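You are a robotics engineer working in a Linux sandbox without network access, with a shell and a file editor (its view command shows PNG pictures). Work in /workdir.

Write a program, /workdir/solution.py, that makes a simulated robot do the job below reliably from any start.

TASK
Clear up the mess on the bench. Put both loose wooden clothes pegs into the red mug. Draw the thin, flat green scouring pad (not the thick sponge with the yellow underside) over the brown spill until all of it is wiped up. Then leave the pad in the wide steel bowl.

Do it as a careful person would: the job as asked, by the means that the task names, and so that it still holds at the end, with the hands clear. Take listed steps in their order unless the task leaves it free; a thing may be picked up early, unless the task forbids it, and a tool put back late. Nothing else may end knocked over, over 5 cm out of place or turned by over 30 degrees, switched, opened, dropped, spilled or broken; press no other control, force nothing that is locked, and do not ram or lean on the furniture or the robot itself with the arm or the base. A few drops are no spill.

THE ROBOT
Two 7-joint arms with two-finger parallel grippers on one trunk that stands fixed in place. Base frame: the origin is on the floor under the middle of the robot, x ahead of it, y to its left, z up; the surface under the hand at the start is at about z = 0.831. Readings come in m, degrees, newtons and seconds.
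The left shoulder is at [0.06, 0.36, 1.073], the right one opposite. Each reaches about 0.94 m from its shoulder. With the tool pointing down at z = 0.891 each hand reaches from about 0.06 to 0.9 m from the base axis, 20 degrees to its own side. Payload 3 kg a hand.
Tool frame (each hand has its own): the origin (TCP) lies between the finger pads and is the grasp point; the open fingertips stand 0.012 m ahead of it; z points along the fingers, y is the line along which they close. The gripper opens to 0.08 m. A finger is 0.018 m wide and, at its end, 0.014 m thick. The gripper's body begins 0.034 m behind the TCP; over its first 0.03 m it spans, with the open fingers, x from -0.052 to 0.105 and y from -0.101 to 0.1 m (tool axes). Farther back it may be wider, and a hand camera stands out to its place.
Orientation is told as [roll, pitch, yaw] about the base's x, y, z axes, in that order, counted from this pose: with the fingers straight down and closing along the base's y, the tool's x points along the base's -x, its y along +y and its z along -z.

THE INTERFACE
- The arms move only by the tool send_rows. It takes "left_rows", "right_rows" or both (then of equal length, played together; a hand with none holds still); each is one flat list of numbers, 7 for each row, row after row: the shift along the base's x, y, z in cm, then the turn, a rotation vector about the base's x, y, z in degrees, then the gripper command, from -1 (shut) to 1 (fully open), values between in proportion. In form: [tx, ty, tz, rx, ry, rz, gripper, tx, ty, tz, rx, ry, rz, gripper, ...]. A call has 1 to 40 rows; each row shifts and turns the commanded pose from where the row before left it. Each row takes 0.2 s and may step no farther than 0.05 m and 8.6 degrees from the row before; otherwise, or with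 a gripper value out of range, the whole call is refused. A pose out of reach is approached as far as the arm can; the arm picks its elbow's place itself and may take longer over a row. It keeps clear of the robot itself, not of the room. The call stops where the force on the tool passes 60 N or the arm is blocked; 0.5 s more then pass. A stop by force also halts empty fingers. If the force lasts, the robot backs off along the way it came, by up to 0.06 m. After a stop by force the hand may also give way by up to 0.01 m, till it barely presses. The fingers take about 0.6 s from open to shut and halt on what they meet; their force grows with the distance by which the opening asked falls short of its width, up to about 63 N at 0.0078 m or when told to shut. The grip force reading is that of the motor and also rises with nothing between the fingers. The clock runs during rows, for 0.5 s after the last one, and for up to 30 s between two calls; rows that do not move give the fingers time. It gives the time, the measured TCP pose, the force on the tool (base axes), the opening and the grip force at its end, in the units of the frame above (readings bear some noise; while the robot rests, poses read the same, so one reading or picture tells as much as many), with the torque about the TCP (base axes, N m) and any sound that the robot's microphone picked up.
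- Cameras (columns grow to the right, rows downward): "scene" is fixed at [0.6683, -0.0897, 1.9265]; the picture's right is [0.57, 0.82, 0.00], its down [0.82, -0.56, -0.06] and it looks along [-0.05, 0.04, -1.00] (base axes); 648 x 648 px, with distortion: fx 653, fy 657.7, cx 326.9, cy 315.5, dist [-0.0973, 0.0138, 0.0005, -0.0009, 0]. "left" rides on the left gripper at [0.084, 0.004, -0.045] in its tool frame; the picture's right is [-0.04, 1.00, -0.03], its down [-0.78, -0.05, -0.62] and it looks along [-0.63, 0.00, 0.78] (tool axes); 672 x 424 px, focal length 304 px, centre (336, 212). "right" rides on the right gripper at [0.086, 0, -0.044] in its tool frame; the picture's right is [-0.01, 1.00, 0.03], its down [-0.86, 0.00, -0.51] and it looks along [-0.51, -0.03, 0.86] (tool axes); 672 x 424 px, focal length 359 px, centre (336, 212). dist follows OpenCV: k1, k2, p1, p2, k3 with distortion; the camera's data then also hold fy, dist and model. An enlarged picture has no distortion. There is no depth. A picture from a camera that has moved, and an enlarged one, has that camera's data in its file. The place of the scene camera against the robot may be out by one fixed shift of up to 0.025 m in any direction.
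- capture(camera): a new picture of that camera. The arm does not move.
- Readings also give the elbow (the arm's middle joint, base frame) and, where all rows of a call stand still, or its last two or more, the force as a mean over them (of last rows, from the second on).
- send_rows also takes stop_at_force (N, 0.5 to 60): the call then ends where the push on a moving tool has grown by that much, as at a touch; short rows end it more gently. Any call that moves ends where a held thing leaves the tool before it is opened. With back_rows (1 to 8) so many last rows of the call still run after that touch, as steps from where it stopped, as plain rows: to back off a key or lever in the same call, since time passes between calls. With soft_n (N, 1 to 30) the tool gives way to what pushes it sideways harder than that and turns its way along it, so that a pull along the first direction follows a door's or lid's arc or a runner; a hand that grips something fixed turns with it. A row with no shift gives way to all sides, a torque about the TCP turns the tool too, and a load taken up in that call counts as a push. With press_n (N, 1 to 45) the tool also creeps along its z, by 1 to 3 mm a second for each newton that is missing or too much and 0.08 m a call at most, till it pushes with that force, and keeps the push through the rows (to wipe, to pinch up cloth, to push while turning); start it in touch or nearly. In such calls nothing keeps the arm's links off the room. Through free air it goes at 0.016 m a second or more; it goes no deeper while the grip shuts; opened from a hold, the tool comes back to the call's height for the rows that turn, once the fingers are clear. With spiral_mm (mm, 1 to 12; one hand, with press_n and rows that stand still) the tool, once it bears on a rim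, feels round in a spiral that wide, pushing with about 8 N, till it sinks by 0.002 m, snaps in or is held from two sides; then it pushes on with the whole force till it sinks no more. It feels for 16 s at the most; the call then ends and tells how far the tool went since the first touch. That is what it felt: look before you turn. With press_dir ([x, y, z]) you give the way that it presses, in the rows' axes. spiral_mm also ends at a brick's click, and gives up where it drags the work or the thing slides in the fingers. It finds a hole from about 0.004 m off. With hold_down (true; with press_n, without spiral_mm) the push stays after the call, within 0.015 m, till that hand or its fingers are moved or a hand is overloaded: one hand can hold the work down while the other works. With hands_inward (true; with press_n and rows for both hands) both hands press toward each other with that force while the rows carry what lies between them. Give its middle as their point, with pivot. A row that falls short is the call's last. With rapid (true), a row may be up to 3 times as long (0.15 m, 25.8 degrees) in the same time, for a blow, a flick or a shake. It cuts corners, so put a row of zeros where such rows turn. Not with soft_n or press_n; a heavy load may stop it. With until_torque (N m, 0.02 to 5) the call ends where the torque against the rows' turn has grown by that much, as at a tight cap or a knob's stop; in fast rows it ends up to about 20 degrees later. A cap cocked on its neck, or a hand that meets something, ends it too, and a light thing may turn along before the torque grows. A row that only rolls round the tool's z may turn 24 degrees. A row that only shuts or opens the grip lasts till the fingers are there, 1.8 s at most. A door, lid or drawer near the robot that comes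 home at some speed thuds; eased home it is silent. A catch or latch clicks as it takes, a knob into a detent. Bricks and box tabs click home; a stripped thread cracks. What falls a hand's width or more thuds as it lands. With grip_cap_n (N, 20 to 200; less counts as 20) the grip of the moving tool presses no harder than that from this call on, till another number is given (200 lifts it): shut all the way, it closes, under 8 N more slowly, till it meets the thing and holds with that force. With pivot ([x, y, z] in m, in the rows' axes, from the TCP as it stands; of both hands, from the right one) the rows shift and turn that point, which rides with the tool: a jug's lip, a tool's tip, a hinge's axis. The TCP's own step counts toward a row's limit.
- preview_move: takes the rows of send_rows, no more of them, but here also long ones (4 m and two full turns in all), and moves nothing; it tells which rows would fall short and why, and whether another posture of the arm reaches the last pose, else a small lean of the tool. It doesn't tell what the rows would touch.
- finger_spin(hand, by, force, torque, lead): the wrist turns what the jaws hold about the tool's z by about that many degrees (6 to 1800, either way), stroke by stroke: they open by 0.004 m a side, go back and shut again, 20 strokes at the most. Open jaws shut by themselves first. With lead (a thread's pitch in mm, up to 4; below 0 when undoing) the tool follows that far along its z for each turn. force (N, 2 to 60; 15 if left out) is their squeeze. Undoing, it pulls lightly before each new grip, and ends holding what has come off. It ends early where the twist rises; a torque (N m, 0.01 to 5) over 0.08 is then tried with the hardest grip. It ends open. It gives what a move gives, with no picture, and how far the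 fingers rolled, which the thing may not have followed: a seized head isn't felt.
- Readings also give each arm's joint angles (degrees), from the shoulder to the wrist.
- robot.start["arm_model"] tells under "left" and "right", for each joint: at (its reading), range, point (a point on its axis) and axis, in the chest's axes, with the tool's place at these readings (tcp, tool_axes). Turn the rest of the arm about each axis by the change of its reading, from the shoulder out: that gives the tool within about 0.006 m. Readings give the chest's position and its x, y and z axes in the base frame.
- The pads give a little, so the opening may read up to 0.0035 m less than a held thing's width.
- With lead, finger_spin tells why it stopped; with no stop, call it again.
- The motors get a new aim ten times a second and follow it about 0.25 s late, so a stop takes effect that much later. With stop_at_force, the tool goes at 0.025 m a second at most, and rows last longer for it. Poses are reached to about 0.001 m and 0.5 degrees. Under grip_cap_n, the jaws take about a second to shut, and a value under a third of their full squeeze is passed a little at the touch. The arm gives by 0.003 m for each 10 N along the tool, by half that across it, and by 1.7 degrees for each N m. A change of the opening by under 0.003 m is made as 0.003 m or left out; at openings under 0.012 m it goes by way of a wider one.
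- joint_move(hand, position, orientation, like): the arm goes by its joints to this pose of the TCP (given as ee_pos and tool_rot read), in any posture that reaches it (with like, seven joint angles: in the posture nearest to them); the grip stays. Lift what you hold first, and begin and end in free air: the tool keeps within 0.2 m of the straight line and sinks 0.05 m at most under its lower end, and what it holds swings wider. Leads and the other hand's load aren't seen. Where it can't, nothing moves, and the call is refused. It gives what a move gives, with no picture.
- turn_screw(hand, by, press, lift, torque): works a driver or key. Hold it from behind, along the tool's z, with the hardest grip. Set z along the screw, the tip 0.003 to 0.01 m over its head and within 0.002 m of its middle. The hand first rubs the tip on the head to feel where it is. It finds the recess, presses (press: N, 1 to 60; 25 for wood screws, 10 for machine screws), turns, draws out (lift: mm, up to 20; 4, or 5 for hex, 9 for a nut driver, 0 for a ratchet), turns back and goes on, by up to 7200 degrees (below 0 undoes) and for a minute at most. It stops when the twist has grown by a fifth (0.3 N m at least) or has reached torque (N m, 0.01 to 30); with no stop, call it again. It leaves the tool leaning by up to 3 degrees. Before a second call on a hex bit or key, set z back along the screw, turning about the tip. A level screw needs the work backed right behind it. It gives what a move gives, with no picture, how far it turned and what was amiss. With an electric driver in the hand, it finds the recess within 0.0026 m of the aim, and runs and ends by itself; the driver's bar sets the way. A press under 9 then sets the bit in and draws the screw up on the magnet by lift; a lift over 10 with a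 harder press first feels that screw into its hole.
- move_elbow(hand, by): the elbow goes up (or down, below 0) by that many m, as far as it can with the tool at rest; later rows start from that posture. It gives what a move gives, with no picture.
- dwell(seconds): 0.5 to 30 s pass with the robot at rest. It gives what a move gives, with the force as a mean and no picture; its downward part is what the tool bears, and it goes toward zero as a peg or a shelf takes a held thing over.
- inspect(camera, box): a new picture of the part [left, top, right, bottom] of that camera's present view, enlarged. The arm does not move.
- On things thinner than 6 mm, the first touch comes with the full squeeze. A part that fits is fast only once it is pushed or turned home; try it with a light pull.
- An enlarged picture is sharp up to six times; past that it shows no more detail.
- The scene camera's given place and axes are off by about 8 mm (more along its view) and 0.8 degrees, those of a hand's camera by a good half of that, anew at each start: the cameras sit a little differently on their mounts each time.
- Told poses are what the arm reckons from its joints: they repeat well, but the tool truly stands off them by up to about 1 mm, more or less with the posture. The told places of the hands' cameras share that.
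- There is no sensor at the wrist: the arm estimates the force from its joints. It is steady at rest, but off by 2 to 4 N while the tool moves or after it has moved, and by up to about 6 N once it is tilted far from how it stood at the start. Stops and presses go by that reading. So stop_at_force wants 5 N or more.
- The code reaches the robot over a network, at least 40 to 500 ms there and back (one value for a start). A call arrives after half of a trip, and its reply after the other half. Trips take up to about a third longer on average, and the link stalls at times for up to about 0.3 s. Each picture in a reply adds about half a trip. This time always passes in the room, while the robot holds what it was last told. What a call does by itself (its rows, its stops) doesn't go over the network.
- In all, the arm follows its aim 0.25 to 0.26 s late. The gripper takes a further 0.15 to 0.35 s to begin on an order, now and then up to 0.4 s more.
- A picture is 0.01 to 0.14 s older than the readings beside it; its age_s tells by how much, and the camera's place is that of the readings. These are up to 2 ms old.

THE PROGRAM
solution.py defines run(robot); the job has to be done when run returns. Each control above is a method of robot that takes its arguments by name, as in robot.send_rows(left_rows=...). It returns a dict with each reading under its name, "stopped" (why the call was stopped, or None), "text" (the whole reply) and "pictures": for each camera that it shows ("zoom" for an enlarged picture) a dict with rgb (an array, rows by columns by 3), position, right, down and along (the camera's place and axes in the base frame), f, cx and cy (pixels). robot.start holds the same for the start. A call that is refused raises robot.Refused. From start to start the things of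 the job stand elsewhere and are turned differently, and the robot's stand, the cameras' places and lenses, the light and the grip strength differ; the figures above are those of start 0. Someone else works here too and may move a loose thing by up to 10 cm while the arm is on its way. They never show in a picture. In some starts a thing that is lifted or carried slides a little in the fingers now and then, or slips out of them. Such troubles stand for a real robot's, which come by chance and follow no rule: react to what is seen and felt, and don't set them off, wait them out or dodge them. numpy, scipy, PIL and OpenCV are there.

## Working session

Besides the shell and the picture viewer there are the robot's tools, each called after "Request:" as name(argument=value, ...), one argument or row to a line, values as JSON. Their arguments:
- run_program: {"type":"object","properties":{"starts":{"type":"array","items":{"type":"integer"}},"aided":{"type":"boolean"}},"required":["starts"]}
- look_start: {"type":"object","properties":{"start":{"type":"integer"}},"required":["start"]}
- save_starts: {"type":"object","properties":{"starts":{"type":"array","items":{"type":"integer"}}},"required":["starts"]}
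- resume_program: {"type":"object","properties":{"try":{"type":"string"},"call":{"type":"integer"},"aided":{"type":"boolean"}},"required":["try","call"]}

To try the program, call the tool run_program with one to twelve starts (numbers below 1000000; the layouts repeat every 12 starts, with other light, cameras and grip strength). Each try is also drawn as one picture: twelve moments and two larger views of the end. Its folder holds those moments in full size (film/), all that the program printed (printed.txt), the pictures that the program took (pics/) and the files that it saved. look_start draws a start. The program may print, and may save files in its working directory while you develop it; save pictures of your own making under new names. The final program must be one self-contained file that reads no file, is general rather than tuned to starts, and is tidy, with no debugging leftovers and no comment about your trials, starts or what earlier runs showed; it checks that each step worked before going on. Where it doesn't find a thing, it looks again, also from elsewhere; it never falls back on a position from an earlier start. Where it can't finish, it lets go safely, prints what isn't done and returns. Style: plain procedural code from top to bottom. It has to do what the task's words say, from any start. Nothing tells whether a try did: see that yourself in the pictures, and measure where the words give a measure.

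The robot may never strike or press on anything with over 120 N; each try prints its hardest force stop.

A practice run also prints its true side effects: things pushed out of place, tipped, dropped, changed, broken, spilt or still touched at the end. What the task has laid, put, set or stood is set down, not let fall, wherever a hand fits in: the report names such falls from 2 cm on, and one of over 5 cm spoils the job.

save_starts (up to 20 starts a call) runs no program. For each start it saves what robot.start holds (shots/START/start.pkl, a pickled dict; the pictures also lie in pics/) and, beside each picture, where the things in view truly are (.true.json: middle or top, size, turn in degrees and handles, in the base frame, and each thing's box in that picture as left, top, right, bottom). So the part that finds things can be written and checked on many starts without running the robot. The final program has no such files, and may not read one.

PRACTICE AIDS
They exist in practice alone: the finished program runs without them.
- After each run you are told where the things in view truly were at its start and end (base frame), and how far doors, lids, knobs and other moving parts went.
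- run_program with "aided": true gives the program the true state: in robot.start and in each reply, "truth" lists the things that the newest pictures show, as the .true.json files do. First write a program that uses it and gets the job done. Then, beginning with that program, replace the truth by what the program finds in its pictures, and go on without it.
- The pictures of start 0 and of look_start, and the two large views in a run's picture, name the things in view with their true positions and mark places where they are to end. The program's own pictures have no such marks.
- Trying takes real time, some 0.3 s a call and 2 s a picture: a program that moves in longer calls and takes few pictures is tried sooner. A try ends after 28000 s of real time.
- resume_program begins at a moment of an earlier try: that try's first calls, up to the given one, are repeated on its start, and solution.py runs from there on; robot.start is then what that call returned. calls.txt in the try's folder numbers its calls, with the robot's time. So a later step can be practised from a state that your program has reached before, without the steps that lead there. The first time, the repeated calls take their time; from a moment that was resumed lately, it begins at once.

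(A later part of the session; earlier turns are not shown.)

View /workdir/w/tmp.png

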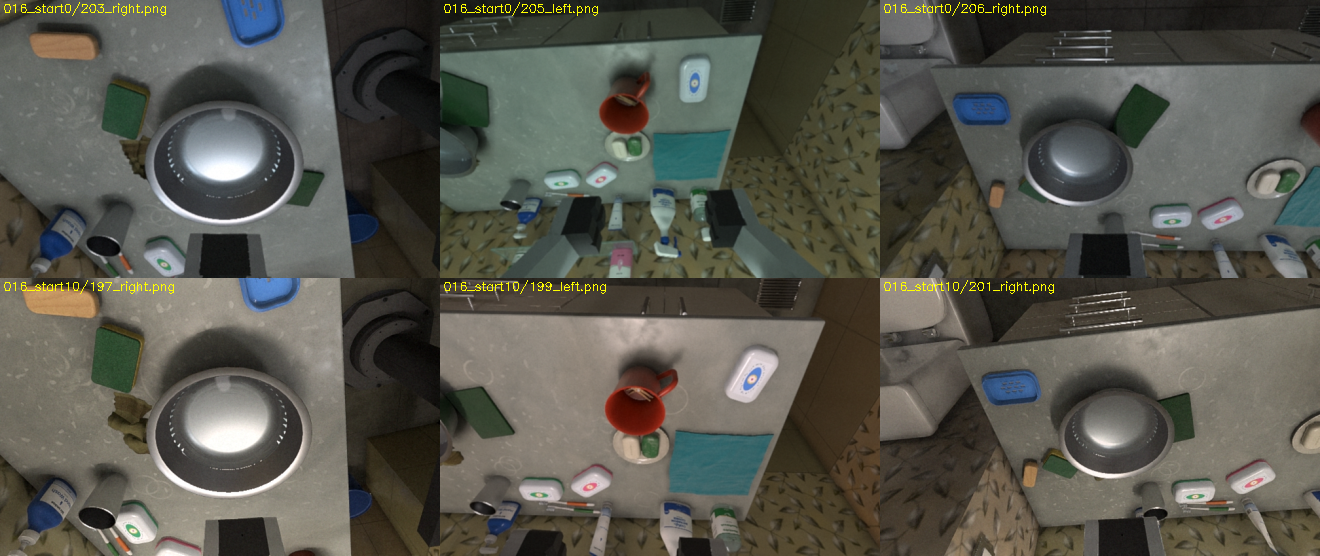

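```bash
cd /workdir && wc -l src/*.py && cat src/a_head.py src/b_see.py
```

```text
  159 src/a_head.py
  257 src/b_see.py
  124 src/c_move.py
  126 src/d_look.py
  249 src/e_plan.py
  244 src/f_job.py
 1159 total
"""Put the pegs into the mug, wipe up the spill with the pad, leave the pad in the bowl.

Lengths are in metres, angles in degrees, all in the base frame. A pose of a hand is
[x, y, z, roll, pitch, yaw]; the place of a flat thing is [x, y, heading of its long side].
"""
from itertools import product
from types import SimpleNamespace

import cv2
import numpy as np
from scipy import ndimage
from scipy.spatial.transform import Rotation

# The things, by their rough sizes.
PEG_COUNT = 2
PEG_SIZE = np.array([0.072, 0.018, 0.010])
PAD_SIZE = np.array([0.146, 0.096, 0.008])
MUG = SimpleNamespace(name="mug", height=0.118, radius=0.0575, wall=0.054, foot=0.042, handle=0.105)
BOWL = SimpleNamespace(name="bowl", height=0.093, radius=0.131, wall=0.121, foot=0.09, handle=0.0)
CLUTTER_HEIGHT = 0.04
TOLD_BENCH_HEIGHT = 0.831  # serves only until the bench has been touched

# The robot.
HANDS = ("left", "right")
TOOL_DOWN = np.diag([-1.0, 1.0, -1.0])
FULL_OPENING = 0.08
FINGERTIP = 0.012
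WRIST_BACK, WRIST_SIDE, ARM_LENGTH = 0.207, 0.088, 0.719
TWIST_LIMIT = 148
TRAVEL_HEIGHT = 0.18
# Balls (x, y, z in the tool frame, radius) that fill the shut fingers, and the body, camera and wrist.
FINGER_BALLS = np.array([(0, side * y, z, radius) for side in (-1, 1)
                         for y, z, radius in ((0.007, 0.001, 0.011), (0.012, -0.022, 0.015))])
HAND_BALLS = np.array(
    [(x, y, z, 0.012) for x in (-0.02, 0.02) for y in np.linspace(-0.091, 0.091, 9) for z in (-0.046, -0.09)]
    + [(x, y, z, 0.012) for x in (-0.043, 0.05, 0.075, 0.1) for y in (-0.013, 0.013) for z in (-0.046, -0.075)]
    + [(0, 0, z, 0.06) for z in (-0.16, -0.21, -0.25)])

# How the work is done.
LOOKOUTS = np.array([  # poses of the left hand, z counted from the bench; the right hand's are their mirror
    (0.43, 0.30, 0.47, 0, -4, 0), (0.56, 0.08, 0.40, 0, 0, 0), (0.76, 0.26, 0.35, 0, 4, -170),
    (0.54, 0.48, 0.40, 0, 0, -20), (0.36, 0.14, 0.34, 0, 0, 0)])
GRIP_FORCE, DRAG_FORCE, PINCH_FORCE = 20, 8, 17
WIPE_OPENING, WIPE_OVERLAP = 0.04, 0.02
PAD_HANG = 0.061  # from the TCP down to the ends of the pinched pad

# Top view of the bench: rows run along x, columns along y.
CELL = 0.002
CORNER = np.array([0.36, -0.64])
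GRID = np.stack(np.meshgrid(np.arange(380), np.arange(640), indexing="ij"), -1) * CELL + CORNER
NOWHERE = np.zeros(GRID.shape[:2], bool)


# ---------------------------------------------------------------- geometry

def direction(heading):
    heading = np.radians(heading)
    return np.stack([np.cos(heading), np.sin(heading)], -1)


def heading_of(vector):
    return np.degrees(np.arctan2(vector[..., 1], vector[..., 0]))


def wrapped(angle, period=360):
    return (angle + period / 2) % period - period / 2


def distance(a, b):
    return np.linalg.norm(a[..., :2] - b[..., :2], axis=-1)


def from_place(place, local):
    """Base x, y of points that are given along and across a place."""
    return (place[..., :2] + local[..., :1] * direction(place[..., 2])
            + local[..., 1:2] * direction(place[..., 2] + 90))


def to_place(place, points):
    """Points, told along and across a place."""
    return (points[..., :2] - place[:2]) @ direction(place[2] + np.array([0, 90])).T


def at_height(points, z):
    return np.concatenate([points[..., :2], np.full_like(points[..., :1], z)], -1)


def circle(centre, radius, z):
    return at_height(centre[:2] + radius * direction(np.arange(0, 360, 10)), z)


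def cell_of(points):
    index = np.rint((points[..., :2] - CORNER) / CELL).astype(int)
    return index[..., 0].clip(0, GRID.shape[0] - 1), index[..., 1].clip(0, GRID.shape[1] - 1)


def outline_of(size):
    """Points spread over a rectangle of this size."""
    return np.array(list(product(np.linspace(-0.5, 0.5, 7), np.linspace(-0.5, 0.5, 5)))) * size[:2]


def footprint(place, size, margin=0.0):
    return (np.abs(to_place(place, GRID)) < size[:2] / 2 + margin).all(-1)


def reshaped(mask, operation, radius):
    """A mask of the top view after an OpenCV morphological operation with a disc."""
    width = 2 * round(radius / CELL) + 1
    disc = cv2.getStructuringElement(cv2.MORPH_ELLIPSE, (width, width))
    return cv2.morphologyEx(mask.astype(np.uint8), operation, disc) > 0


def patches(mask, least_area):
    labels, _ = ndimage.label(mask)
    areas = np.bincount(labels.ravel()) * CELL ** 2
    return [labels == i for i in np.flatnonzero(areas >= least_area) if i]


def without_specks(mask, least_area):
    return np.any([np.zeros_like(mask), *patches(mask, least_area)], 0)


def area(mask):
    return mask.sum() * CELL ** 2


def gap_map(mask):
    """Distance of each cell from a mask, negative inside it."""
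    outside, inside = (cv2.distanceTransform(m.astype(np.uint8), cv2.DIST_L2, 5) for m in (~mask, mask))
    return np.minimum(outside - inside, 500) * CELL


def hull_mask(shape, pixels):
    mask = np.zeros(shape[:2], np.uint8)
    cv2.fillConvexPoly(mask, cv2.convexHull(np.rint(pixels.clip(-9999, 9999)).astype(np.int32)), 1)
    return mask > 0


def tool_axes(poses):
    """Matrices whose columns are the tool's x, y and z."""
    turns = Rotation.from_euler("xyz", poses[..., 3:].reshape(-1, 3), degrees=True)
    return turns.as_matrix().reshape(*poses.shape[:-1], 3, 3) @ TOOL_DOWN


def raised(poses, z):
    poses = np.array(poses, float)
    poses[..., 2] = z
    return poses


def in_steps(poses, step):
    """A path through the poses, in steps no longer than this and turns to match."""
    path = [poses[0]]
    for start, end in zip(poses, poses[1:]):
        length = max(np.linalg.norm(end[:3] - start[:3]), np.linalg.norm(end[3:] - start[3:]) / 200)
        path.extend(np.linspace(start, end, max(1, int(np.ceil(length / step - 1e-6))) + 1)[1:])


# ---------------------------------------------------------------- finding things in a picture

def pixels_of(view, points):
    ray = points - view["position"]
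    depth = np.maximum(ray @ view["along"], 1e-3)
    return np.stack([view["cx"] + view["f"] * (ray @ view["right"]) / depth,
                     view["cy"] + view["f"] * (ray @ view["down"]) / depth], -1)


def tones_of(rgb):
    """Log red/green, log green/blue and log brightness, each counted from the grey bench."""
    level = np.log(cv2.GaussianBlur(rgb.astype(np.float32), (0, 0), 0.8) + 6)
    tones = np.dstack([level[..., 0] - level[..., 1], level[..., 1] - level[..., 2], level.mean(-1)])
    lit = tones[tones[..., 2] > min(np.log(60), np.median(tones[..., 2]))]
    counts, reds, greens = np.histogram2d(lit[:, 0], lit[:, 1], 60, [(-0.3, 0.3)] * 2)
    i, j = np.unravel_index(ndimage.gaussian_filter(counts, 1).argmax(), counts.shape)
    off_peak = np.hypot(lit[:, 0] - reds[i] - 0.005, lit[:, 1] - greens[j] - 0.005)
    return tones - np.median(lit[off_peak < off_peak.min() + 0.04], 0)


def make_view(picture, pose, opening):
    """A hand's picture with its tones and the pixels that the fingers leave free."""
    view = dict(picture, tones=tones_of(picture["rgb"]))
    view["free"] = np.ones(picture["rgb"].shape[:2], np.uint8)
    outline = [(-0.003, 0.016), (0.018, 0.016), (0.04, -0.03), (-0.003, -0.03)]
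    for side in (-1, 1):
        finger = np.array([(x, side * (opening / 2 + y), z) for x in (-0.014, 0.014) for y, z in outline])
        view["free"][hull_mask(view["free"].shape, pixels_of(view, pose[:3] + finger @ tool_axes(pose).T))] = 0
    return view


def top_view(view, z):
    """The three tones as they lie on the level z, and the cells that are seen steeply enough."""
    pixels = pixels_of(view, at_height(GRID, z)).astype(np.float32)
    tones = cv2.remap(view["tones"], pixels, None, cv2.INTER_LINEAR, borderMode=cv2.BORDER_REPLICATE)
    steep = distance(GRID, view["position"]) < 1.7 * (view["position"][2] - z)
    seen = steep & (cv2.remap(view["free"], pixels, None, cv2.INTER_NEAREST) > 0)
    return tones, np.pad(seen[4:-4, 4:-4], 4)


def is_red(tones, least=0.4):
    return (tones[..., 0] > least) & (tones[..., 1] < 0.6 * tones[..., 0])


def is_green(tones):
    green, yellow = -tones[..., 0], tones[..., 1]
    return (green + yellow > 0.2) & (yellow > 0.25 * green) & (green > 0.4 * yellow)


def is_brown(tones, least=0.15):
    """Dark parts need more colour, since the shade below the bench is brownish too."""
    red, yellow, light = np.moveaxis(tones, -1, 0)
    coloured = red + yellow > least + 0.4 * np.maximum(-0.2 - light, 0)
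    return coloured & (yellow > 0.25 * red) & (red > 0.27 * yellow) & (light > -0.9)


def body_of(vessel, place, bench, margin=0.0):
    return np.vstack([circle(place, vessel.radius + margin, bench + vessel.height),
                      circle(place, vessel.foot + margin, bench)])


def hidden_by(view, bench, vessel, place):
    """The cells of the bench that a vessel hides from the camera."""
    ray = body_of(vessel, place, bench) - view["position"]
    spots = view["position"] + ray * (bench - view["position"][2]) / np.minimum(ray[:, 2:], -1e-3)
    return hull_mask(GRID.shape, ((spots[:, :2] - CORNER) / CELL)[:, ::-1])


def find_rim(shade, seen, radius, contrast):
    """For each cell, the share of a circle round it, of about this radius, that runs along an edge."""
    along_x, along_y = np.gradient(cv2.GaussianBlur(shade, (0, 0), 1.0))
    strength = np.hypot(along_x, along_y) + 1e-6
    weight = np.minimum(strength / contrast, 1) * reshaped(seen, cv2.MORPH_ERODE, 0.006) / strength ** 2
    edges = ((along_x ** 2 - along_y ** 2) * weight, 2 * along_x * along_y * weight)
    reach = int(1.1 * radius / CELL) + 3
    x, y = np.mgrid[-reach:reach + 1, -reach:reach + 1]
    twice = 2 * np.arctan2(y, x)
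    scores = []
    for size in np.arange(0.93, 1.075, CELL / radius) * radius / CELL:
        ring = np.exp(-(np.hypot(x, y) - size) ** 2 / 2)
        ring /= ring.sum()
        scores.append(cv2.filter2D(edges[0], -1, ring * np.cos(twice), borderType=cv2.BORDER_CONSTANT)
                      + cv2.filter2D(edges[1], -1, ring * np.sin(twice), borderType=cv2.BORDER_CONSTANT))
    return np.max(scores, 0)


def find_mug(view, bench):
    """The middle of the mug's mouth, and a score."""
    tones, seen = top_view(view, bench + MUG.height)
    width = int(1.5 * MUG.radius / CELL)
    red_share = cv2.blur((is_red(tones) & seen).astype(np.float32), (width, width))
    score = find_rim(np.minimum(tones[..., 0], 0.7), seen, MUG.radius, 0.15) * (red_share > 0.3)
    return GRID.reshape(-1, 2)[score.argmax()], score.max()


def find_bowl(view, bench):
    """The middle of the bowl's rim, and a score."""
    tones, seen = top_view(view, bench + 0.92 * BOWL.height)
    score = find_rim(tones[..., 2], seen, BOWL.radius, 0.05)
    return GRID.reshape(-1, 2)[score.argmax()], score.max()


def find_handle(view, mug, bench):
    """The heading of the mug's handle: that in which its bow best falls on red."""
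    bow = np.array([(0.7, 0.85), (0.85, 0.82), (0.93, 0.72), (0.93, 0.55), (0.85, 0.4), (0.7, 0.3)])
    headings = np.arange(0, 360, 4)
    points = at_height(mug[:2] + direction(headings)[:, None] * bow[:, :1] * MUG.handle, bench)
    points[..., 2] += bow[:, 1] * MUG.height
    red = cv2.dilate(is_red(view["tones"]).astype(np.float32), np.ones((7, 7)))
    red[hull_mask(red.shape, pixels_of(view, body_of(MUG, mug, bench, 0.006)))] = 0.7
    score = cv2.remap(red, pixels_of(view, points).astype(np.float32), None, cv2.INTER_LINEAR, borderValue=0.7).sum(1)
    return headings[ndimage.gaussian_filter1d(score, 1.5, mode="wrap").argmax()]


def find_pad(view, bench, hidden):
    """The place of the green rectangle that is nearest to the pad in size, and a score."""
    tones, seen = top_view(view, bench + PAD_SIZE[2] / 2)
    seen &= ~hidden
    green = reshaped(is_green(tones) & seen, cv2.MORPH_OPEN, 0.004)
    best = (None, 0.0)
    for patch in patches(green, 0.5 * PAD_SIZE[0] * PAD_SIZE[1]):
        middle, sides, heading = cv2.minAreaRect((GRID[patch] * 1000).astype(np.float32))
        place = np.array([*np.divide(middle, 1000), wrapped(heading + 90 * (sides[0] < sides[1]), 180)])
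        ideal = footprint(place, PAD_SIZE, 0.002)
        patch = ndimage.binary_fill_holes(patch)
        score = ((ideal & patch).sum() + 0.4 * (ideal & ~seen).sum()) / (ideal | patch).sum()
        if score > best[1]:
            best = (place, score)
    return best


def find_spill(view, bench, hidden):
    """The cells of the largest roundish patch of even brown."""
    tones, seen = top_view(view, bench)
    brown = is_brown(tones) & seen & ~hidden
    best = np.zeros_like(brown)
    for patch in patches(reshaped(brown, cv2.MORPH_OPEN, 0.022), 0.002):
        even = np.abs(tones - np.median(tones[patch], 0)).max(-1) < 0.1
        narrow, wide = np.sqrt(np.linalg.eigvalsh(np.cov(GRID[patch].T)))
        if even[patch].mean() > 0.6 and wide < 1.7 * narrow and area(best) < area(patch & even) < 0.03:
            core = reshaped(even & brown & reshaped(patch, cv2.MORPH_DILATE, 0.02), cv2.MORPH_OPEN, 0.004)
            best = reshaped(core, cv2.MORPH_DILATE, 0.004) & brown
    return best


def find_bars(mask):
    """Places of the bars in a mask that have a peg's size."""
    offsets = np.stack(np.mgrid[-28:29, -28:29], -1) * CELL
    headings = np.arange(0, 180, 10)
    templates = []
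    for heading in headings:
        local = np.abs(to_place(np.array([0, 0, heading]), offsets))
        bar = (local < (0.031, 0.005)).all(-1)
        sides = (local < (0.031, 0.024)).all(-1) & (local[..., 1] > 0.017)
        ends = (local < (0.054, 0.008)).all(-1) & (local[..., 0] > 0.045)
        templates.append(bar / bar.sum() - 0.7 * sides / sides.sum() - 0.5 * ends / ends.sum())
    bars = []
    for patch in patches(mask, 0.0005):
        window = ndimage.find_objects(patch.astype(int))[0]
        part, cells = patch[window].astype(np.float32), GRID[window]
        for _ in range(PEG_COUNT):
            scores = np.array([cv2.filter2D(part, -1, t, borderType=cv2.BORDER_CONSTANT) for t in templates])
            k, i, j = np.unravel_index(scores.argmax(), scores.shape)
            if scores.max() < 0.6:
                break
            place = np.array([*cells[i, j], headings[k]])
            for _ in range(3):
                own = (np.abs(to_place(place, cells)) < (0.044, 0.014)).all(-1) & (part > 0)
                place[2] = wrapped(heading_of(np.linalg.eigh(np.cov(cells[own].T))[1][:, 1]), 180)
                place[:2] = from_place(place, np.percentile(to_place(place, cells[own]), (2, 98), 0).mean(0))
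            bars.append(place)
            part[own] = 0
    return bars


def find_pegs(view, bench, hidden):
    """Places of the bars that are wholly in view, lie alone on free ground and are of pale wood with dark gaps."""
    tones, seen = top_view(view, bench + 0.7 * PEG_SIZE[2])
    shown = seen & ~hidden
    wood = is_brown(tones) & shown
    ground = shown & (is_green(tones) | (np.hypot(tones[..., 0], tones[..., 1]) < 0.1) & (tones[..., 2] > -0.6))
    pegs = []
    for place in find_bars(reshaped(wood, cv2.MORPH_CLOSE, 0.004)):
        beyond = (np.abs(to_place(place, GRID)) - PEG_SIZE[:2] / 2).max(-1)
        beside, around = (beyond > 0.005) & (beyond < 0.011), (beyond > 0.012) & (beyond < 0.03)
        in_view = shown[beyond < 0.002].mean() > 0.85 and seen[beside].mean() > 0.8
        if not in_view or wood[beside].mean() > 0.17 or ground[around].mean() < 0.25:
            continue
        own = tones[(beyond < 0.006) & wood]
        red, yellow, _ = np.median(own, 0)
        pale = np.percentile(own[:, 2], 85) > np.median(tones[around & ground, 2]) - 0.12
        if 0.09 < red < 0.28 and 0.235 < red + yellow < 0.6 and pale and own[:, 2].std() > 0.07:
            pegs.append(place)
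    return pegs


def find_pegs_in_spill(view, bench, spill):
    """Places of the bars that stand out from the even brown of the spill, its glints aside."""
    tones, seen = top_view(view, bench + 0.7 * PEG_SIZE[2])
    brown = reshaped(is_brown(tones) & seen, cv2.MORPH_CLOSE, 0.004) & (gap_map(spill) < PEG_SIZE[0] + 0.02)
    pool = reshaped(brown, cv2.MORPH_OPEN, 0.014)
    liquid = np.median(tones[spill], 0)
    glints = ~is_brown(tones, 0.6 * liquid[:2].sum()) & (tones[..., 2] > liquid[2] - 0.1)
    odd = (np.abs(tones - liquid).max(-1) > 0.06) & ~reshaped(glints, cv2.MORPH_DILATE, 0.002)
    bars = find_bars(reshaped(brown & (odd | ~pool), cv2.MORPH_CLOSE, 0.004))
    return [bar for bar in bars
            if spill[footprint(bar, PEG_SIZE, 0.015)].any() and odd[footprint(bar, PEG_SIZE) & brown].mean() > 0.8]


def find_bare_bench(view, bench):
    """The cells that show nothing but bench."""
    tones, seen = top_view(view, bench)
    smooth = cv2.GaussianBlur(tones, (0, 0), 1.2)
    edge = np.hypot(*np.gradient(cv2.medianBlur(smooth[..., 2].copy(), 5))) > 0.04
    marked = (edge | (np.hypot(smooth[..., 0], smooth[..., 1]) > 0.055)) & seen
    covered = without_specks(reshaped(marked, cv2.MORPH_CLOSE, 0.002), 0.0005)
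    plain = reshaped(seen & ~covered & (smooth[..., 2] > -0.8), cv2.MORPH_OPEN, 0.006)
    return without_specks(plain, 0.008) | (plain & (np.abs(smooth[..., 2]) < 0.2))


def wood_in_mug(view, bench, mug):
    """The area of the mug's floor that is yellower than the rest."""
    tones, seen = top_view(view, bench + PEG_SIZE[2])
    floor, yellow = distance(GRID, mug) < MUG.foot, tones[..., 1] - 0.3 * tones[..., 0]
    return area(without_specks(floor & seen & (yellow > np.percentile(yellow[floor], 40) + 0.12), 0.0001))


def green_in_bowl(view, bench, bowl):
    """The area of green that shows inside the bowl."""
    tones, seen = top_view(view, bench + BOWL.height / 2)
    return area(is_green(tones) & seen & (distance(GRID, bowl) < BOWL.wall))


def outline_fit(view, coloured, inner, outer):
    """From 0 to 1, how well a colour fills the outline of the inner points and keeps within that of the outer."""
    inner, outer = (hull_mask(coloured.shape, pixels_of(view, points)) for points in (inner, outer))
    free = view["free"] > 0
    return (inner & coloured)[free].sum() / max((inner | coloured & ~outer)[free].sum(), 1)


def mug_is_at(view, bench, mug):
    bodies = [body_of(MUG, mug, bench, margin) for margin in (-0.01, 0.01)]
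    return outline_fit(view, is_red(view["tones"], 0.15), *bodies) > 0.42


def pad_is_at(view, bench, pad):
    sheets = [at_height(from_place(pad, outline_of(PAD_SIZE + more)), bench + PAD_SIZE[2]) for more in (-0.024, 0.024)]
    return outline_fit(view, is_green(view["tones"]), *sheets) > 0.58


def green_between_fingers(view, pose):
    """Whether the pad hangs in the hand."""
    spots = np.array([(x, y, 0.02) for x in (0, 0.015, 0.03) for y in (-0.008, 0, 0.008)])
    pixels = pixels_of(view, pose[:3] + spots @ tool_axes(pose).T).astype(np.float32)
    return is_green(cv2.remap(view["tones"], pixels[None], None, cv2.INTER_LINEAR)).mean() > 0.4
```

```bash
cd /workdir && cat src/c_move.py src/d_look.py
```

```text
# ---------------------------------------------------------------- moving the arms

def new_job(robot):
    """What the program knows: the arms' build, the newest readings and the things found so far."""
    job = SimpleNamespace(robot=robot, reading=robot.start, shoulder={}, twist_middle={}, opening={},
                          force_bias=0.0, bench=TOLD_BENCH_HEIGHT, top=NOWHERE, clear=NOWHERE, span=np.inf,
                          mug=None, bowl=None, pad=None, spill=NOWHERE, pegs=[], homes={}, failures=[])
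    for hand in HANDS:
        model = robot.start["arm_model"][hand]
        job.shoulder[hand] = np.dot(model["point"][1], robot.start["chest axes"]) + robot.start["chest position"]
        job.twist_middle[hand] = -np.mean(model["range"][6]) * np.dot(model["axis"][6], model["tool_axes"][2])
        job.opening[hand] = FULL_OPENING
    return job


def outward(job, hand, points):
    return heading_of(points[..., :2] - job.shoulder[hand][:2])


def twist_of(job, hand, poses):
    """How far the last joint stands from the middle of its range."""
    return poses[..., 5] - outward(job, hand, poses) - job.twist_middle[hand]


def wrist_of(job, hand, poses):
    """Where the forearm ends, and how much of the arm's length is then to spare."""
    along = tool_axes(poses)[..., 2]
    back = poses[..., :3] - WRIST_BACK * along
    side = np.cross(np.cross(along, job.shoulder[hand] - back), along)
    wrist = back + WRIST_SIDE * side / np.linalg.norm(side, axis=-1, keepdims=True)
    return wrist, ARM_LENGTH - np.linalg.norm(wrist - job.shoulder[hand], axis=-1)


def within_reach(job, hand, poses):
    """The poses, drawn toward the shoulder where the arm is too short for them."""
    poses = np.array(poses, float)
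    for _ in range(3):
        lacking = np.maximum(0.005 - wrist_of(job, hand, poses)[1], 0)
        poses[..., :2] -= lacking[..., None] * direction(outward(job, hand, poses))
    return poses


def pose_of(job, hand):
    pose = np.array([*job.reading[hand + "_ee_pos"], *job.reading[hand + "_tool_rot"]], float)
    twist = twist_of(job, hand, pose)
    pose[5] += wrapped(twist) - twist
    return pose


def upright_pose(job, hand, point, height, yaw):
    """The fingers straight down over a point, turned as nearly to this yaw as the wrist easily goes."""
    pose = np.array([point[0], point[1], job.bench + height, 0, 0, yaw])
    twist = twist_of(job, hand, pose)
    pose[5] += np.clip(twist, 15 - TWIST_LIMIT, TWIST_LIMIT - 15) - twist
    return pose


def send(job, hand, steps, openings, **options):
    """Play shifts and turns with these openings. Gives why the hand was stopped, or None."""
    grips = np.broadcast_to(openings, len(steps)) * 2 / FULL_OPENING - 1
    rows = np.column_stack([steps[:, :3] * 100, steps[:, 3:], grips.clip(-1, 1)])
    for first in range(0, len(rows), 40):
        job.reading = job.robot.send_rows(**{hand + "_rows": rows[first:first + 40].ravel().tolist()}, **options)
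        if job.reading["stopped"]:
            break
    return job.reading["stopped"]


def follow(job, hand, poses, step=0.04, **options):
    path = in_steps(np.vstack([pose_of(job, hand), poses]), step)
    axes = tool_axes(path)
    turns = Rotation.from_matrix(axes[1:] @ axes[:-1].transpose(0, 2, 1)).as_rotvec(degrees=True)
    return send(job, hand, np.hstack([np.diff(path[:, :3], axis=0), turns]), job.opening[hand], **options)


def set_grip(job, hand, opening, rows=1, **options):
    job.opening[hand] = opening
    send(job, hand, np.zeros((rows, 6)), opening, **options)


def fly(job, hand, pose):
    """Go to a pose in free air; a hand that is low goes straight up first."""
    here = pose_of(job, hand)
    way = in_steps([here, raised(here, max(here[2], job.bench + TRAVEL_HEIGHT)), pose], 0.035)
    return follow(job, hand, within_reach(job, hand, way[1:]))


def go_to_lookout(job, hand, lookout):
    side = np.sign(job.shoulder[hand][1])
    pose = lookout * (1, side, 1, side, 1, side) + (0, 0, job.bench, 0, 0, 0)
    if np.linalg.norm(pose_of(job, hand)[:3] - pose[:3]) > 0.02:
        fly(job, hand, pose)


def travel(job, hand, pose):
    """Fly to a pose, with the other hand out of the way."""
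    other = HANDS[1 - HANDS.index(hand)]
    if pose_of(job, other)[2] < job.bench + 0.42:
        go_to_lookout(job, other, LOOKOUTS[0])
    if distance(pose_of(job, other), pose) < 0.28:
        go_to_lookout(job, other, LOOKOUTS[0] + (-0.07, 0.25, 0, 0, 0, 0))
    return fly(job, hand, pose)


def withdraw(job):
    for hand in sorted(HANDS, key=lambda hand: pose_of(job, hand)[2]):
        go_to_lookout(job, hand, LOOKOUTS[0])


def lower(job, hand, pose, beyond=0.0):
    """Feel the way down to a pose, or so far beyond it. Gives how far above the pose the hand ends."""
    stopped = (travel(job, hand, raised(pose, job.bench + TRAVEL_HEIGHT))
               or follow(job, hand, within_reach(job, hand, raised(pose, job.bench + MUG.height + 0.035)), 0.02)
               or follow(job, hand, raised(pose, pose[2] + 0.02), 0.005, stop_at_force=9))
    if not stopped:
        job.force_bias = float(np.clip(job.reading[hand + "_contact_force"][2], -4, 4))
        follow(job, hand, raised(pose, pose[2] - beyond), 0.003, stop_at_force=6)
    return pose_of(job, hand)[2] - pose[2]


def pressing(job, force):
    return dict(press_n=force + job.force_bias, press_dir=[0, 0, -1])


# ---------------------------------------------------------------- looking round

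def take_view(job, hand):
    picture = job.robot.capture(camera=hand)["pictures"][hand]
    return make_view(picture, pose_of(job, hand), job.reading[hand + "_width"])


def note_vessels(job, view):
    """Take the places of mug and bowl from a view. Gives those that it shows."""
    found = []
    middle, score = find_mug(view, job.bench)
    if score > 0.45:
        stayed = job.mug is not None and distance(job.mug, middle) < 0.02
        job.mug = np.array([*middle, job.mug[2] if stayed else find_handle(view, middle, job.bench)])
        found.append(MUG)
    middle, score = find_bowl(view, job.bench)
    if score > 0.52:
        job.bowl = np.array([*middle, 0])
        found.append(BOWL)
    return found


def note_things(job, view):
    """Bring what is known of the bench up to date; a nearer view overrules a farther one."""
    note_vessels(job, view)
    hidden = shade = NOWHERE
    for vessel, place in ((MUG, job.mug), (BOWL, job.bowl)):
        if place is not None:
            hidden = hidden | hidden_by(view, job.bench, vessel, place)
            shade = shade | (distance(GRID, place) < vessel.radius + 0.03)
    tones, seen = top_view(view, job.bench)
    span = np.linalg.norm(at_height(GRID, job.bench) - view["position"], axis=-1)
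    span[~reshaped(seen & ~hidden, cv2.MORPH_ERODE, 0.01)] = np.inf
    nearer = span < np.maximum(job.span, 0.33)
    job.span = np.minimum(job.span, span)

    bare = find_bare_bench(view, job.bench) & ~hidden
    for patch in patches(bare, 0.025):
        if np.median(tones[patch, 2]) > -0.35:
            job.top = hull_mask(GRID.shape, np.argwhere(job.top | patch)[:, ::-1])
    off_bench = gap_map(job.top)
    hidden = hidden | (off_bench > 0.05)

    pad, score = find_pad(view, job.bench, hidden)
    if score > 0.82:
        bare = bare | footprint(pad, PAD_SIZE, 0.012)
        if job.pad is None or nearer[cell_of(pad)]:
            job.pad = pad
    elif job.pad is not None and (bare & nearer)[footprint(job.pad, PAD_SIZE)].mean() > 0.3:
        job.pad = None

    spill = find_spill(view, job.bench, hidden | ~job.top)
    if not job.spill.any() or (spill & job.spill).any() and nearer[spill].all():
        job.spill = spill

    pegs = [peg for peg in find_pegs(view, job.bench, hidden | spill) if off_bench[cell_of(peg)] < 0.012
            and distance(peg, job.shoulder[nearest_hand(job, peg)]) < ARM_LENGTH + WRIST_BACK + 0.05]
    kept = [old for old in job.pegs if not nearer[footprint(old, PEG_SIZE)].all()
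            and not any(is_same_peg(old, peg) and nearer[cell_of(peg)] for peg in pegs)]
    job.pegs = kept + [peg for peg in pegs if not any(is_same_peg(old, peg) for old in kept)]
    job.clear = np.any([job.clear, bare, shade, reshaped(spill, cv2.MORPH_DILATE, 0.01),
                        *(footprint(peg, PEG_SIZE, 0.012) for peg in pegs)], 0)


def is_same_peg(a, b):
    return distance(a, b) < 0.04 and abs(wrapped(a[2] - b[2], 180)) < 20


def nearest_hand(job, point):
    return min(HANDS, key=lambda hand: distance(point, job.shoulder[hand]))


def survey(job, wanted=(), least=1):
    """Look the bench over afresh, from one lookout after another, until all that is wanted is found."""
    job.mug, job.bowl, job.pad, job.pegs, job.clear, job.span = None, None, None, [], NOWHERE, np.inf
    withdraw(job)
    for count, lookout in enumerate(LOOKOUTS, 1):
        for hand in HANDS:
            go_to_lookout(job, hand, lookout)
            note_things(job, take_view(job, hand))
            go_to_lookout(job, hand, LOOKOUTS[0])
        if count >= least and all(np.any(getattr(job, name)) for name in ("mug", "bowl", *wanted)):
            return True
    return False


def look_along(job, hand, pose, height=TRAVEL_HEIGHT, setback=0.04):
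    """A view of where a pose points, from this high up its line and set back toward the camera's side."""
    axes = tool_axes(pose)
    viewpoint = pose.copy()
    viewpoint[:3] += axes[:, 2] * (job.bench + height - pose[2]) / axes[2, 2] + axes[:, 0] * setback
    travel(job, hand, raised(viewpoint, job.bench + height))
    return take_view(job, hand)


def look_closely(job, point):
    hand = nearest_hand(job, point)
    pose = upright_pose(job, hand, point, 0, outward(job, hand, point))
    pose[4] = -5
    return look_along(job, hand, pose, 0.22, 0.05)


def come_over(job, planner, *details):
    """Plan, look closely at the spot and plan again, until the thing is where the hand is."""
    plan = planner(job, *details)
    for _ in range(3):
        if plan is None:
            break
        spot = np.array([*plan.place[:2], *plan.poses[0, 2:]])
        note_things(job, look_along(job, plan.hand, spot, max(TRAVEL_HEIGHT, spot[2] - job.bench + 0.13)))
        earlier, plan = plan, planner(job, *details)
        if plan and plan.hand == earlier.hand and distance(plan.place, earlier.place) < 0.03:
            break
    return plan


def look_into(job, hand, vessel, setback):
    """Bring the hand over a vessel and make sure of where that stands. Gives the view, or None."""
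    for rise in (0, 0.1):
        pose = upright_pose(job, hand, getattr(job, vessel.name), 0, pose_of(job, hand)[5])
        view = look_along(job, hand, pose, vessel.height + 0.07 + 0.7 * vessel.radius + rise, setback + rise)
        if vessel in note_vessels(job, view):
            return view
    return None
```

```bash
cd /workdir && cat src/e_plan.py
```

```text
# ---------------------------------------------------------------- choosing how to take hold

def obstacles(job, moved=None):
    """Gap maps of what is on the bench, but for the thing that is to be moved."""
    along, across = np.moveaxis(to_place(job.mug, GRID), -1, 0)
    to_handle = np.hypot(along - along.clip(0, MUG.handle - 0.009), across) - 0.009
    to_mug = np.minimum(distance(GRID, job.mug) - MUG.radius, to_handle)
    things = [(peg, PEG_SIZE) for peg in job.pegs] + [(job.pad, PAD_SIZE)]
    flat = [footprint(place, size) for place, size in things if place is not None and place is not moved]
    return SimpleNamespace(mug=gap_map(NOWHERE) if moved is job.mug else to_mug,
                           bowl=gap_map(NOWHERE) if moved is job.bowl else distance(GRID, job.bowl) - BOWL.radius,
                           clutter=gap_map(reshaped(job.top & ~job.clear, cv2.MORPH_OPEN, 0.008)),
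                           flat=gap_map(np.any([NOWHERE, *flat], 0)), spill=gap_map(job.spill),
                           edge=gap_map(~job.top))


def shortfall(room, wanted):
    """A cost: 0 with the wanted room, 1 with none, and up to 4 for an overlap."""
    return np.clip(1 - room / wanted, 0, 2) ** 2


def crowding(job, hand, gaps, poses, openings):
    """For each run of poses, a cost for how near hand and forearm come to anything."""
    fingers = np.tile(FINGER_BALLS, (len(poses), 1, 1))
    fingers[..., 1] += np.sign(fingers[..., 1]) * openings[:, None] / 2
    balls = np.concatenate([fingers, np.tile(HAND_BALLS, (len(poses), 1, 1))], 1)
    points = poses[:, :, None, :3] + np.einsum("cnij,cbj->cnbi", tool_axes(poses), balls[..., :3])
    wrist = wrist_of(job, hand, poses)[0][:, :, None]
    forearm = wrist + (job.shoulder[hand] - wrist) * np.linspace(0, 0.3, 5)[:, None]
    points = np.concatenate([points, forearm], 2)
    radii = np.concatenate([balls[0, :, 3], np.full(5, 0.06)])
    cells, heights = cell_of(points), points[..., 2] - job.bench
    mug, bowl, clutter, flat, spill = (
        (np.maximum(gap[cells], heights - top) - radii).min((1, 2))
        for gap, top in ((gaps.mug, MUG.height), (gaps.bowl, BOWL.height), (gaps.clutter, CLUTTER_HEIGHT),
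                         (gaps.flat, PEG_SIZE[2]), (gaps.spill, 0.002)))
    tall = np.minimum(mug, bowl)
    return (np.where(tall < 0.007, np.inf, 5 * shortfall(tall, 0.035)) + 2 * shortfall(clutter, 0.02)
            + 2 * shortfall(flat, 0.008) + 0.5 * shortfall(spill, 0.006))


def best_plan(job, kind, gaps, routes, holds, height, route_costs=0.0, hand_costs=(0.0, 0.0)):
    """The cheapest hand, route and hold that the arm reaches and that keep clear, or None.

    A route is a run of places that the thing passes. A hold is: shift along the thing,
    yaw against it, pitch, opening and cost. The fingertips are this high above the bench.
    """
    if not len(routes):
        return None
    along, turn, pitch, opening, hold_costs = np.array(holds, float).T
    routes = np.array(routes, float)[:, None]
    poses = np.zeros((len(routes), len(holds), routes.shape[2], 6))
    poses[..., :2] = routes[..., :2] + along[:, None, None] * direction(routes[..., 2])
    poses[..., 2] = job.bench + height + (np.abs(direction(pitch)) @ (FINGERTIP, 0.007))[:, None]
    poses[..., 4] = pitch[:, None]
    poses[..., 5] = routes[..., 2] + turn[:, None]
    poses = poses.reshape(-1, *poses.shape[2:])
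    openings = np.tile(opening, len(routes))
    best = SimpleNamespace(cost=np.inf)
    for hand, hand_cost in zip(HANDS, hand_costs):
        twist = twist_of(job, hand, poses[:, :1])
        poses[..., 5] += wrapped(twist) - twist
        spare = wrist_of(job, hand, poses)[1].min(1)
        costs = (np.add.outer(np.broadcast_to(route_costs, len(routes)), hold_costs).ravel() + hand_cost
                 + 1.5 * shortfall(spare, 0.03) + np.abs(poses[:, 0, 5] - pose_of(job, hand)[5]) / 250)
        for failure in job.failures:
            if failure.kind == kind and distance(failure.place, routes[0, 0, 0]) < 0.02:
                costs += 1.5 + 2 * (np.abs(poses[:, 0] - failure.poses[0]) < (0.007, 0.007, 1, 1, 12, 14)).all(1)
        costs[(spare < 0.005) | (np.abs(twist_of(job, hand, poses)).max(1) > TWIST_LIMIT)] = np.inf
        for batch in np.array_split(np.argsort(costs), len(costs) // 200 + 1):
            if costs[batch[0]] >= best.cost:
                break
            totals = costs[batch] + crowding(job, hand, gaps, poses[batch], openings[batch])
            i = batch[totals.argmin()]
            if totals.min() < best.cost:
                best = SimpleNamespace(kind=kind, cost=totals.min(), hand=hand, poses=poses[i].copy(),
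                                       opening=openings[i], place=routes[0, 0, 0])
    return best if best.cost < np.inf else None


def cheapest(plans):
    return min(filter(None, plans), key=lambda plan: plan.cost, default=None)


def reaches(job, hand, vessel):
    return wrist_of(job, hand, upright_pose(job, hand, getattr(job, vessel.name), vessel.height, 0))[1] > 0.015


def roomy_spot(job, gaps, radius):
    """A free spot of the bench that both hands reach, well away from mug and bowl."""
    farther = np.max([distance(GRID, job.shoulder[hand]) for hand in HANDS], 0)
    low = np.min([gaps.clutter, gaps.flat, gaps.spill, gaps.edge], 0)
    cost = (shortfall(np.minimum(gaps.mug, gaps.bowl), 0.2) + 3 * shortfall(low, radius + 0.03)
            + shortfall(ARM_LENGTH + WRIST_SIDE - farther, 0.06))
    return GRID.reshape(-1, 2)[cost.argmin()]


def route_cost(gaps, route, outline, dry=True):
    """A cost for turning a thing on this route and for what its outline comes near."""
    cells = cell_of(from_place(route[1:, None], outline))
    room = np.min([gaps.mug[cells] + 0.01, gaps.bowl[cells] + 0.02, gaps.clutter[cells], gaps.flat[cells],
                   gaps.edge[cells] + 0.005, *[gaps.spill[cells]] * dry], (0, 2))
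    cost = shortfall(room, 0.015)
    return cost.max() + 2 * cost.mean() + (np.ptp(route[:, 2]) / 90) ** 2


def straight_routes(place, lengths):
    return [np.linspace(place, place + (*length * direction(heading), 0), len(lengths) + 1)
            for length, heading in product(lengths, range(0, 360, 30))]


def ground_under(job, peg):
    return PAD_SIZE[2] * (job.pad is not None and footprint(job.pad, PAD_SIZE)[cell_of(peg)])


def peg_holds(pitches=(0, -9, -17, 9, 18, 26, 32, 37), pitch_cost=1.5):
    """The ways to grip a peg; fingers that close askew turn it into line."""
    holds = []
    for along, skew, flip, pitch in product((0, -0.009, 0.009, -0.018, 0.018), range(-45, 46, 9), (0, 180), pitches):
        cos, sin = direction(abs(skew))
        opening = min((0.046 + 0.018 * sin) / cos, FULL_OPENING)
        cost = 1.5 * (along / 0.018) ** 2 + 2 * (skew / 36) ** 2 + pitch_cost * (pitch / 34) ** 2
        holds += [(along, skew + flip, pitch, opening, cost), (along, skew + flip, pitch, opening - 0.01, cost + 0.7)]
    return holds


def plan_peg_grip(job, gaps, peg):
    return best_plan(job, "lift", gaps, [[peg]], peg_holds(), ground_under(job, peg))


def plan_peg_lift(job, gaps, peg):
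    """A grip to carry a peg by: upright so that it sits deep, well in from the edge and within reach of the mug."""
    return best_plan(job, "lift", gaps, [[peg]], peg_holds(pitch_cost=9), ground_under(job, peg),
                     8 * shortfall(max(gaps.edge[cell_of(peg)], 0), 0.16),
                     [0 if reaches(job, hand, MUG) else 4 for hand in HANDS])


def plan_pad_lift(job, gaps, pad):
    holds = [(0, turn, 0, FULL_OPENING, 0) for turn in (-90, 90)]
    return best_plan(job, "lift", gaps, [[pad]], holds, PAD_SIZE[2],
                     hand_costs=[0 if reaches(job, hand, BOWL) else np.inf for hand in HANDS])


def routes_to_lift(job, gaps, place, size, plan_lift):
    """The cheapest straight routes to where a flat thing can be lifted, and their costs."""
    options = []
    for route in straight_routes(place, (0.04, 0.08, 0.12, 0.16, 0.2)):
        cost = route_cost(gaps, route, outline_of(size)) + 5 * distance(place, route[-1])
        lift = cost < 8 and gaps.edge[cell_of(route[-1])] > size[0] / 2 and plan_lift(job, gaps, route[-1])
        if lift:
            options.append((cost + lift.cost, route))
    options = sorted(options, key=lambda option: option[0])[:12]
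    return [route for _, route in options], np.array([cost for cost, _ in options])


def plan_peg_shift(job, gaps, peg):
    """Bring a peg along the bench to a better place: between the fingers or, without room for that, under them."""
    routes, costs = routes_to_lift(job, gaps, peg, PEG_SIZE, plan_peg_lift)
    ground = ground_under(job, peg)
    presses = [(along, turn, pitch, 0, (along / 0.02) ** 2 + (pitch / 34) ** 2 + abs(wrapped(turn, 180)) / 90)
               for along, turn, pitch in product((0, -0.012, 0.012), range(0, 360, 15), (0, -17, 18, 36))
               if pitch == 0 or abs(wrapped(turn, 180)) < 20]
    return cheapest([best_plan(job, "shift", gaps, routes, peg_holds(), ground, costs + 1),
                     best_plan(job, "press", gaps, routes, presses, ground + PEG_SIZE[2], costs + 6)])


def plan_slide(job, vessel, routes, costs):
    """Take a vessel by its wall, away from the handle, and slide it along the cheapest of these routes."""
    place = getattr(job, vessel.name)
    gaps = obstacles(job, place)
    outline = np.vstack([(vessel.foot + 0.005) * direction(np.arange(0, 360, 15)), (0.8 * vessel.handle, 0)])
    costs = [cost + route_cost(gaps, route, outline) for route, cost in zip(routes, costs)]
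    for route in routes:
        way = heading_of(route[-1] - place)
        route[:, 2] = way + 180 * (vessel is MUG and abs(wrapped(way - place[2])) < 60)
    holds = [(vessel.wall, turn, 0, 0.046, 0) for turn in (-90, 90)]
    return best_plan(job, vessel.name, gaps, routes, holds, vessel.height - 0.02, costs)


def plan_room(job, gaps, peg):
    """Slide the vessel that stands too near a peg aside."""
    vessel = MUG if gaps.mug[cell_of(peg)] < gaps.bowl[cell_of(peg)] else BOWL
    place = getattr(job, vessel.name)
    routes, costs = [], []
    for route in straight_routes(place, (0.04, 0.08, 0.12)):
        after = SimpleNamespace(**{**vars(job), vessel.name: route[-1]})
        on_bench = gaps.edge[cell_of(route[-1])] > vessel.radius + 0.01
        grip = on_bench and plan_peg_grip(after, obstacles(after, peg), peg)
        if grip:
            routes.append(route)
            costs.append((9 if vessel is MUG else 12) + grip.cost + 10 * distance(place, route[-1]))
    return plan_slide(job, vessel, routes, costs)


def plan_way_home(job, vessel):
    return plan_slide(job, vessel, [np.linspace(getattr(job, vessel.name), job.homes[vessel.name], 4)], [0])


def plan_for_pegs(job):
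    """The easiest lift of a peg, or a move that makes way for one."""
    plan = None
    for planner, least_cost in ((plan_peg_lift, 0), (plan_peg_shift, 1.8), (plan_room, 10)):
        if plan is None or plan.cost > least_cost:
            plan = cheapest([plan, *(planner(job, obstacles(job, peg), peg) for peg in job.pegs)])
    return plan


def plan_for_pad(job):
    """A lift of the pad, or a drag that makes way for one."""
    if job.pad is None:
        return None
    gaps = obstacles(job, job.pad)
    lift = plan_pad_lift(job, gaps, job.pad)
    if lift and lift.cost < 3.5:
        return lift
    routes, costs = routes_to_lift(job, gaps, job.pad, PAD_SIZE, plan_pad_lift)
    return cheapest([lift, plan_pad_drag(job, gaps, routes, costs + 3.5)])


def plan_pad_drag(job, gaps, routes, costs):
    holds = [(along, turn, pitch, WIPE_OPENING, (along / 0.035) ** 2 + 2 * (pitch / 34) ** 2) for along, turn, pitch
             in product((0, -0.02, 0.02, -0.035, 0.035, -0.05, 0.05), range(0, 360, 15), (0, -9, -17, 17, 30))
             if abs(along) + 0.035 * abs(direction(turn)[1]) < PAD_SIZE[0] / 2 - 0.012]
    return best_plan(job, "drag", gaps, routes, holds, PAD_SIZE[2], costs)


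def wiping_route(job, heading, park):
    """The pad's places: out to the spill, twice round so that it passes over all of it, and off again."""
    frame = np.array([*park, heading])
    spill = to_place(frame, GRID[job.spill])
    away = np.where(spill.mean(0) < 0, -1, 1)
    cover = PAD_SIZE[:2] / 2 - WIPE_OVERLAP
    far = (spill * away).max(0) - cover
    near = np.minimum((spill * away).min(0) + cover, far - 0.04)
    corners = np.array([near, (far[0], near[1]), far, (near[0], far[1])]) * away
    loop = at_height(from_place(frame, corners), heading)
    return np.vstack([np.linspace(job.pad, loop[0], 4)[:-1], loop, loop, np.linspace(loop[0], frame, 3)])


def plan_wipe(job):
    if job.pad is None:
        return None
    gaps = obstacles(job, job.pad)
    park = roomy_spot(job, gaps, PAD_SIZE[0] / 2)
    routes = [wiping_route(job, job.pad[2] + turn, park) for turn in range(-90, 91, 15)]
    costs = [route_cost(gaps, route, outline_of(PAD_SIZE), dry=False) for route in routes]
    return plan_pad_drag(job, gaps, routes, costs)
```

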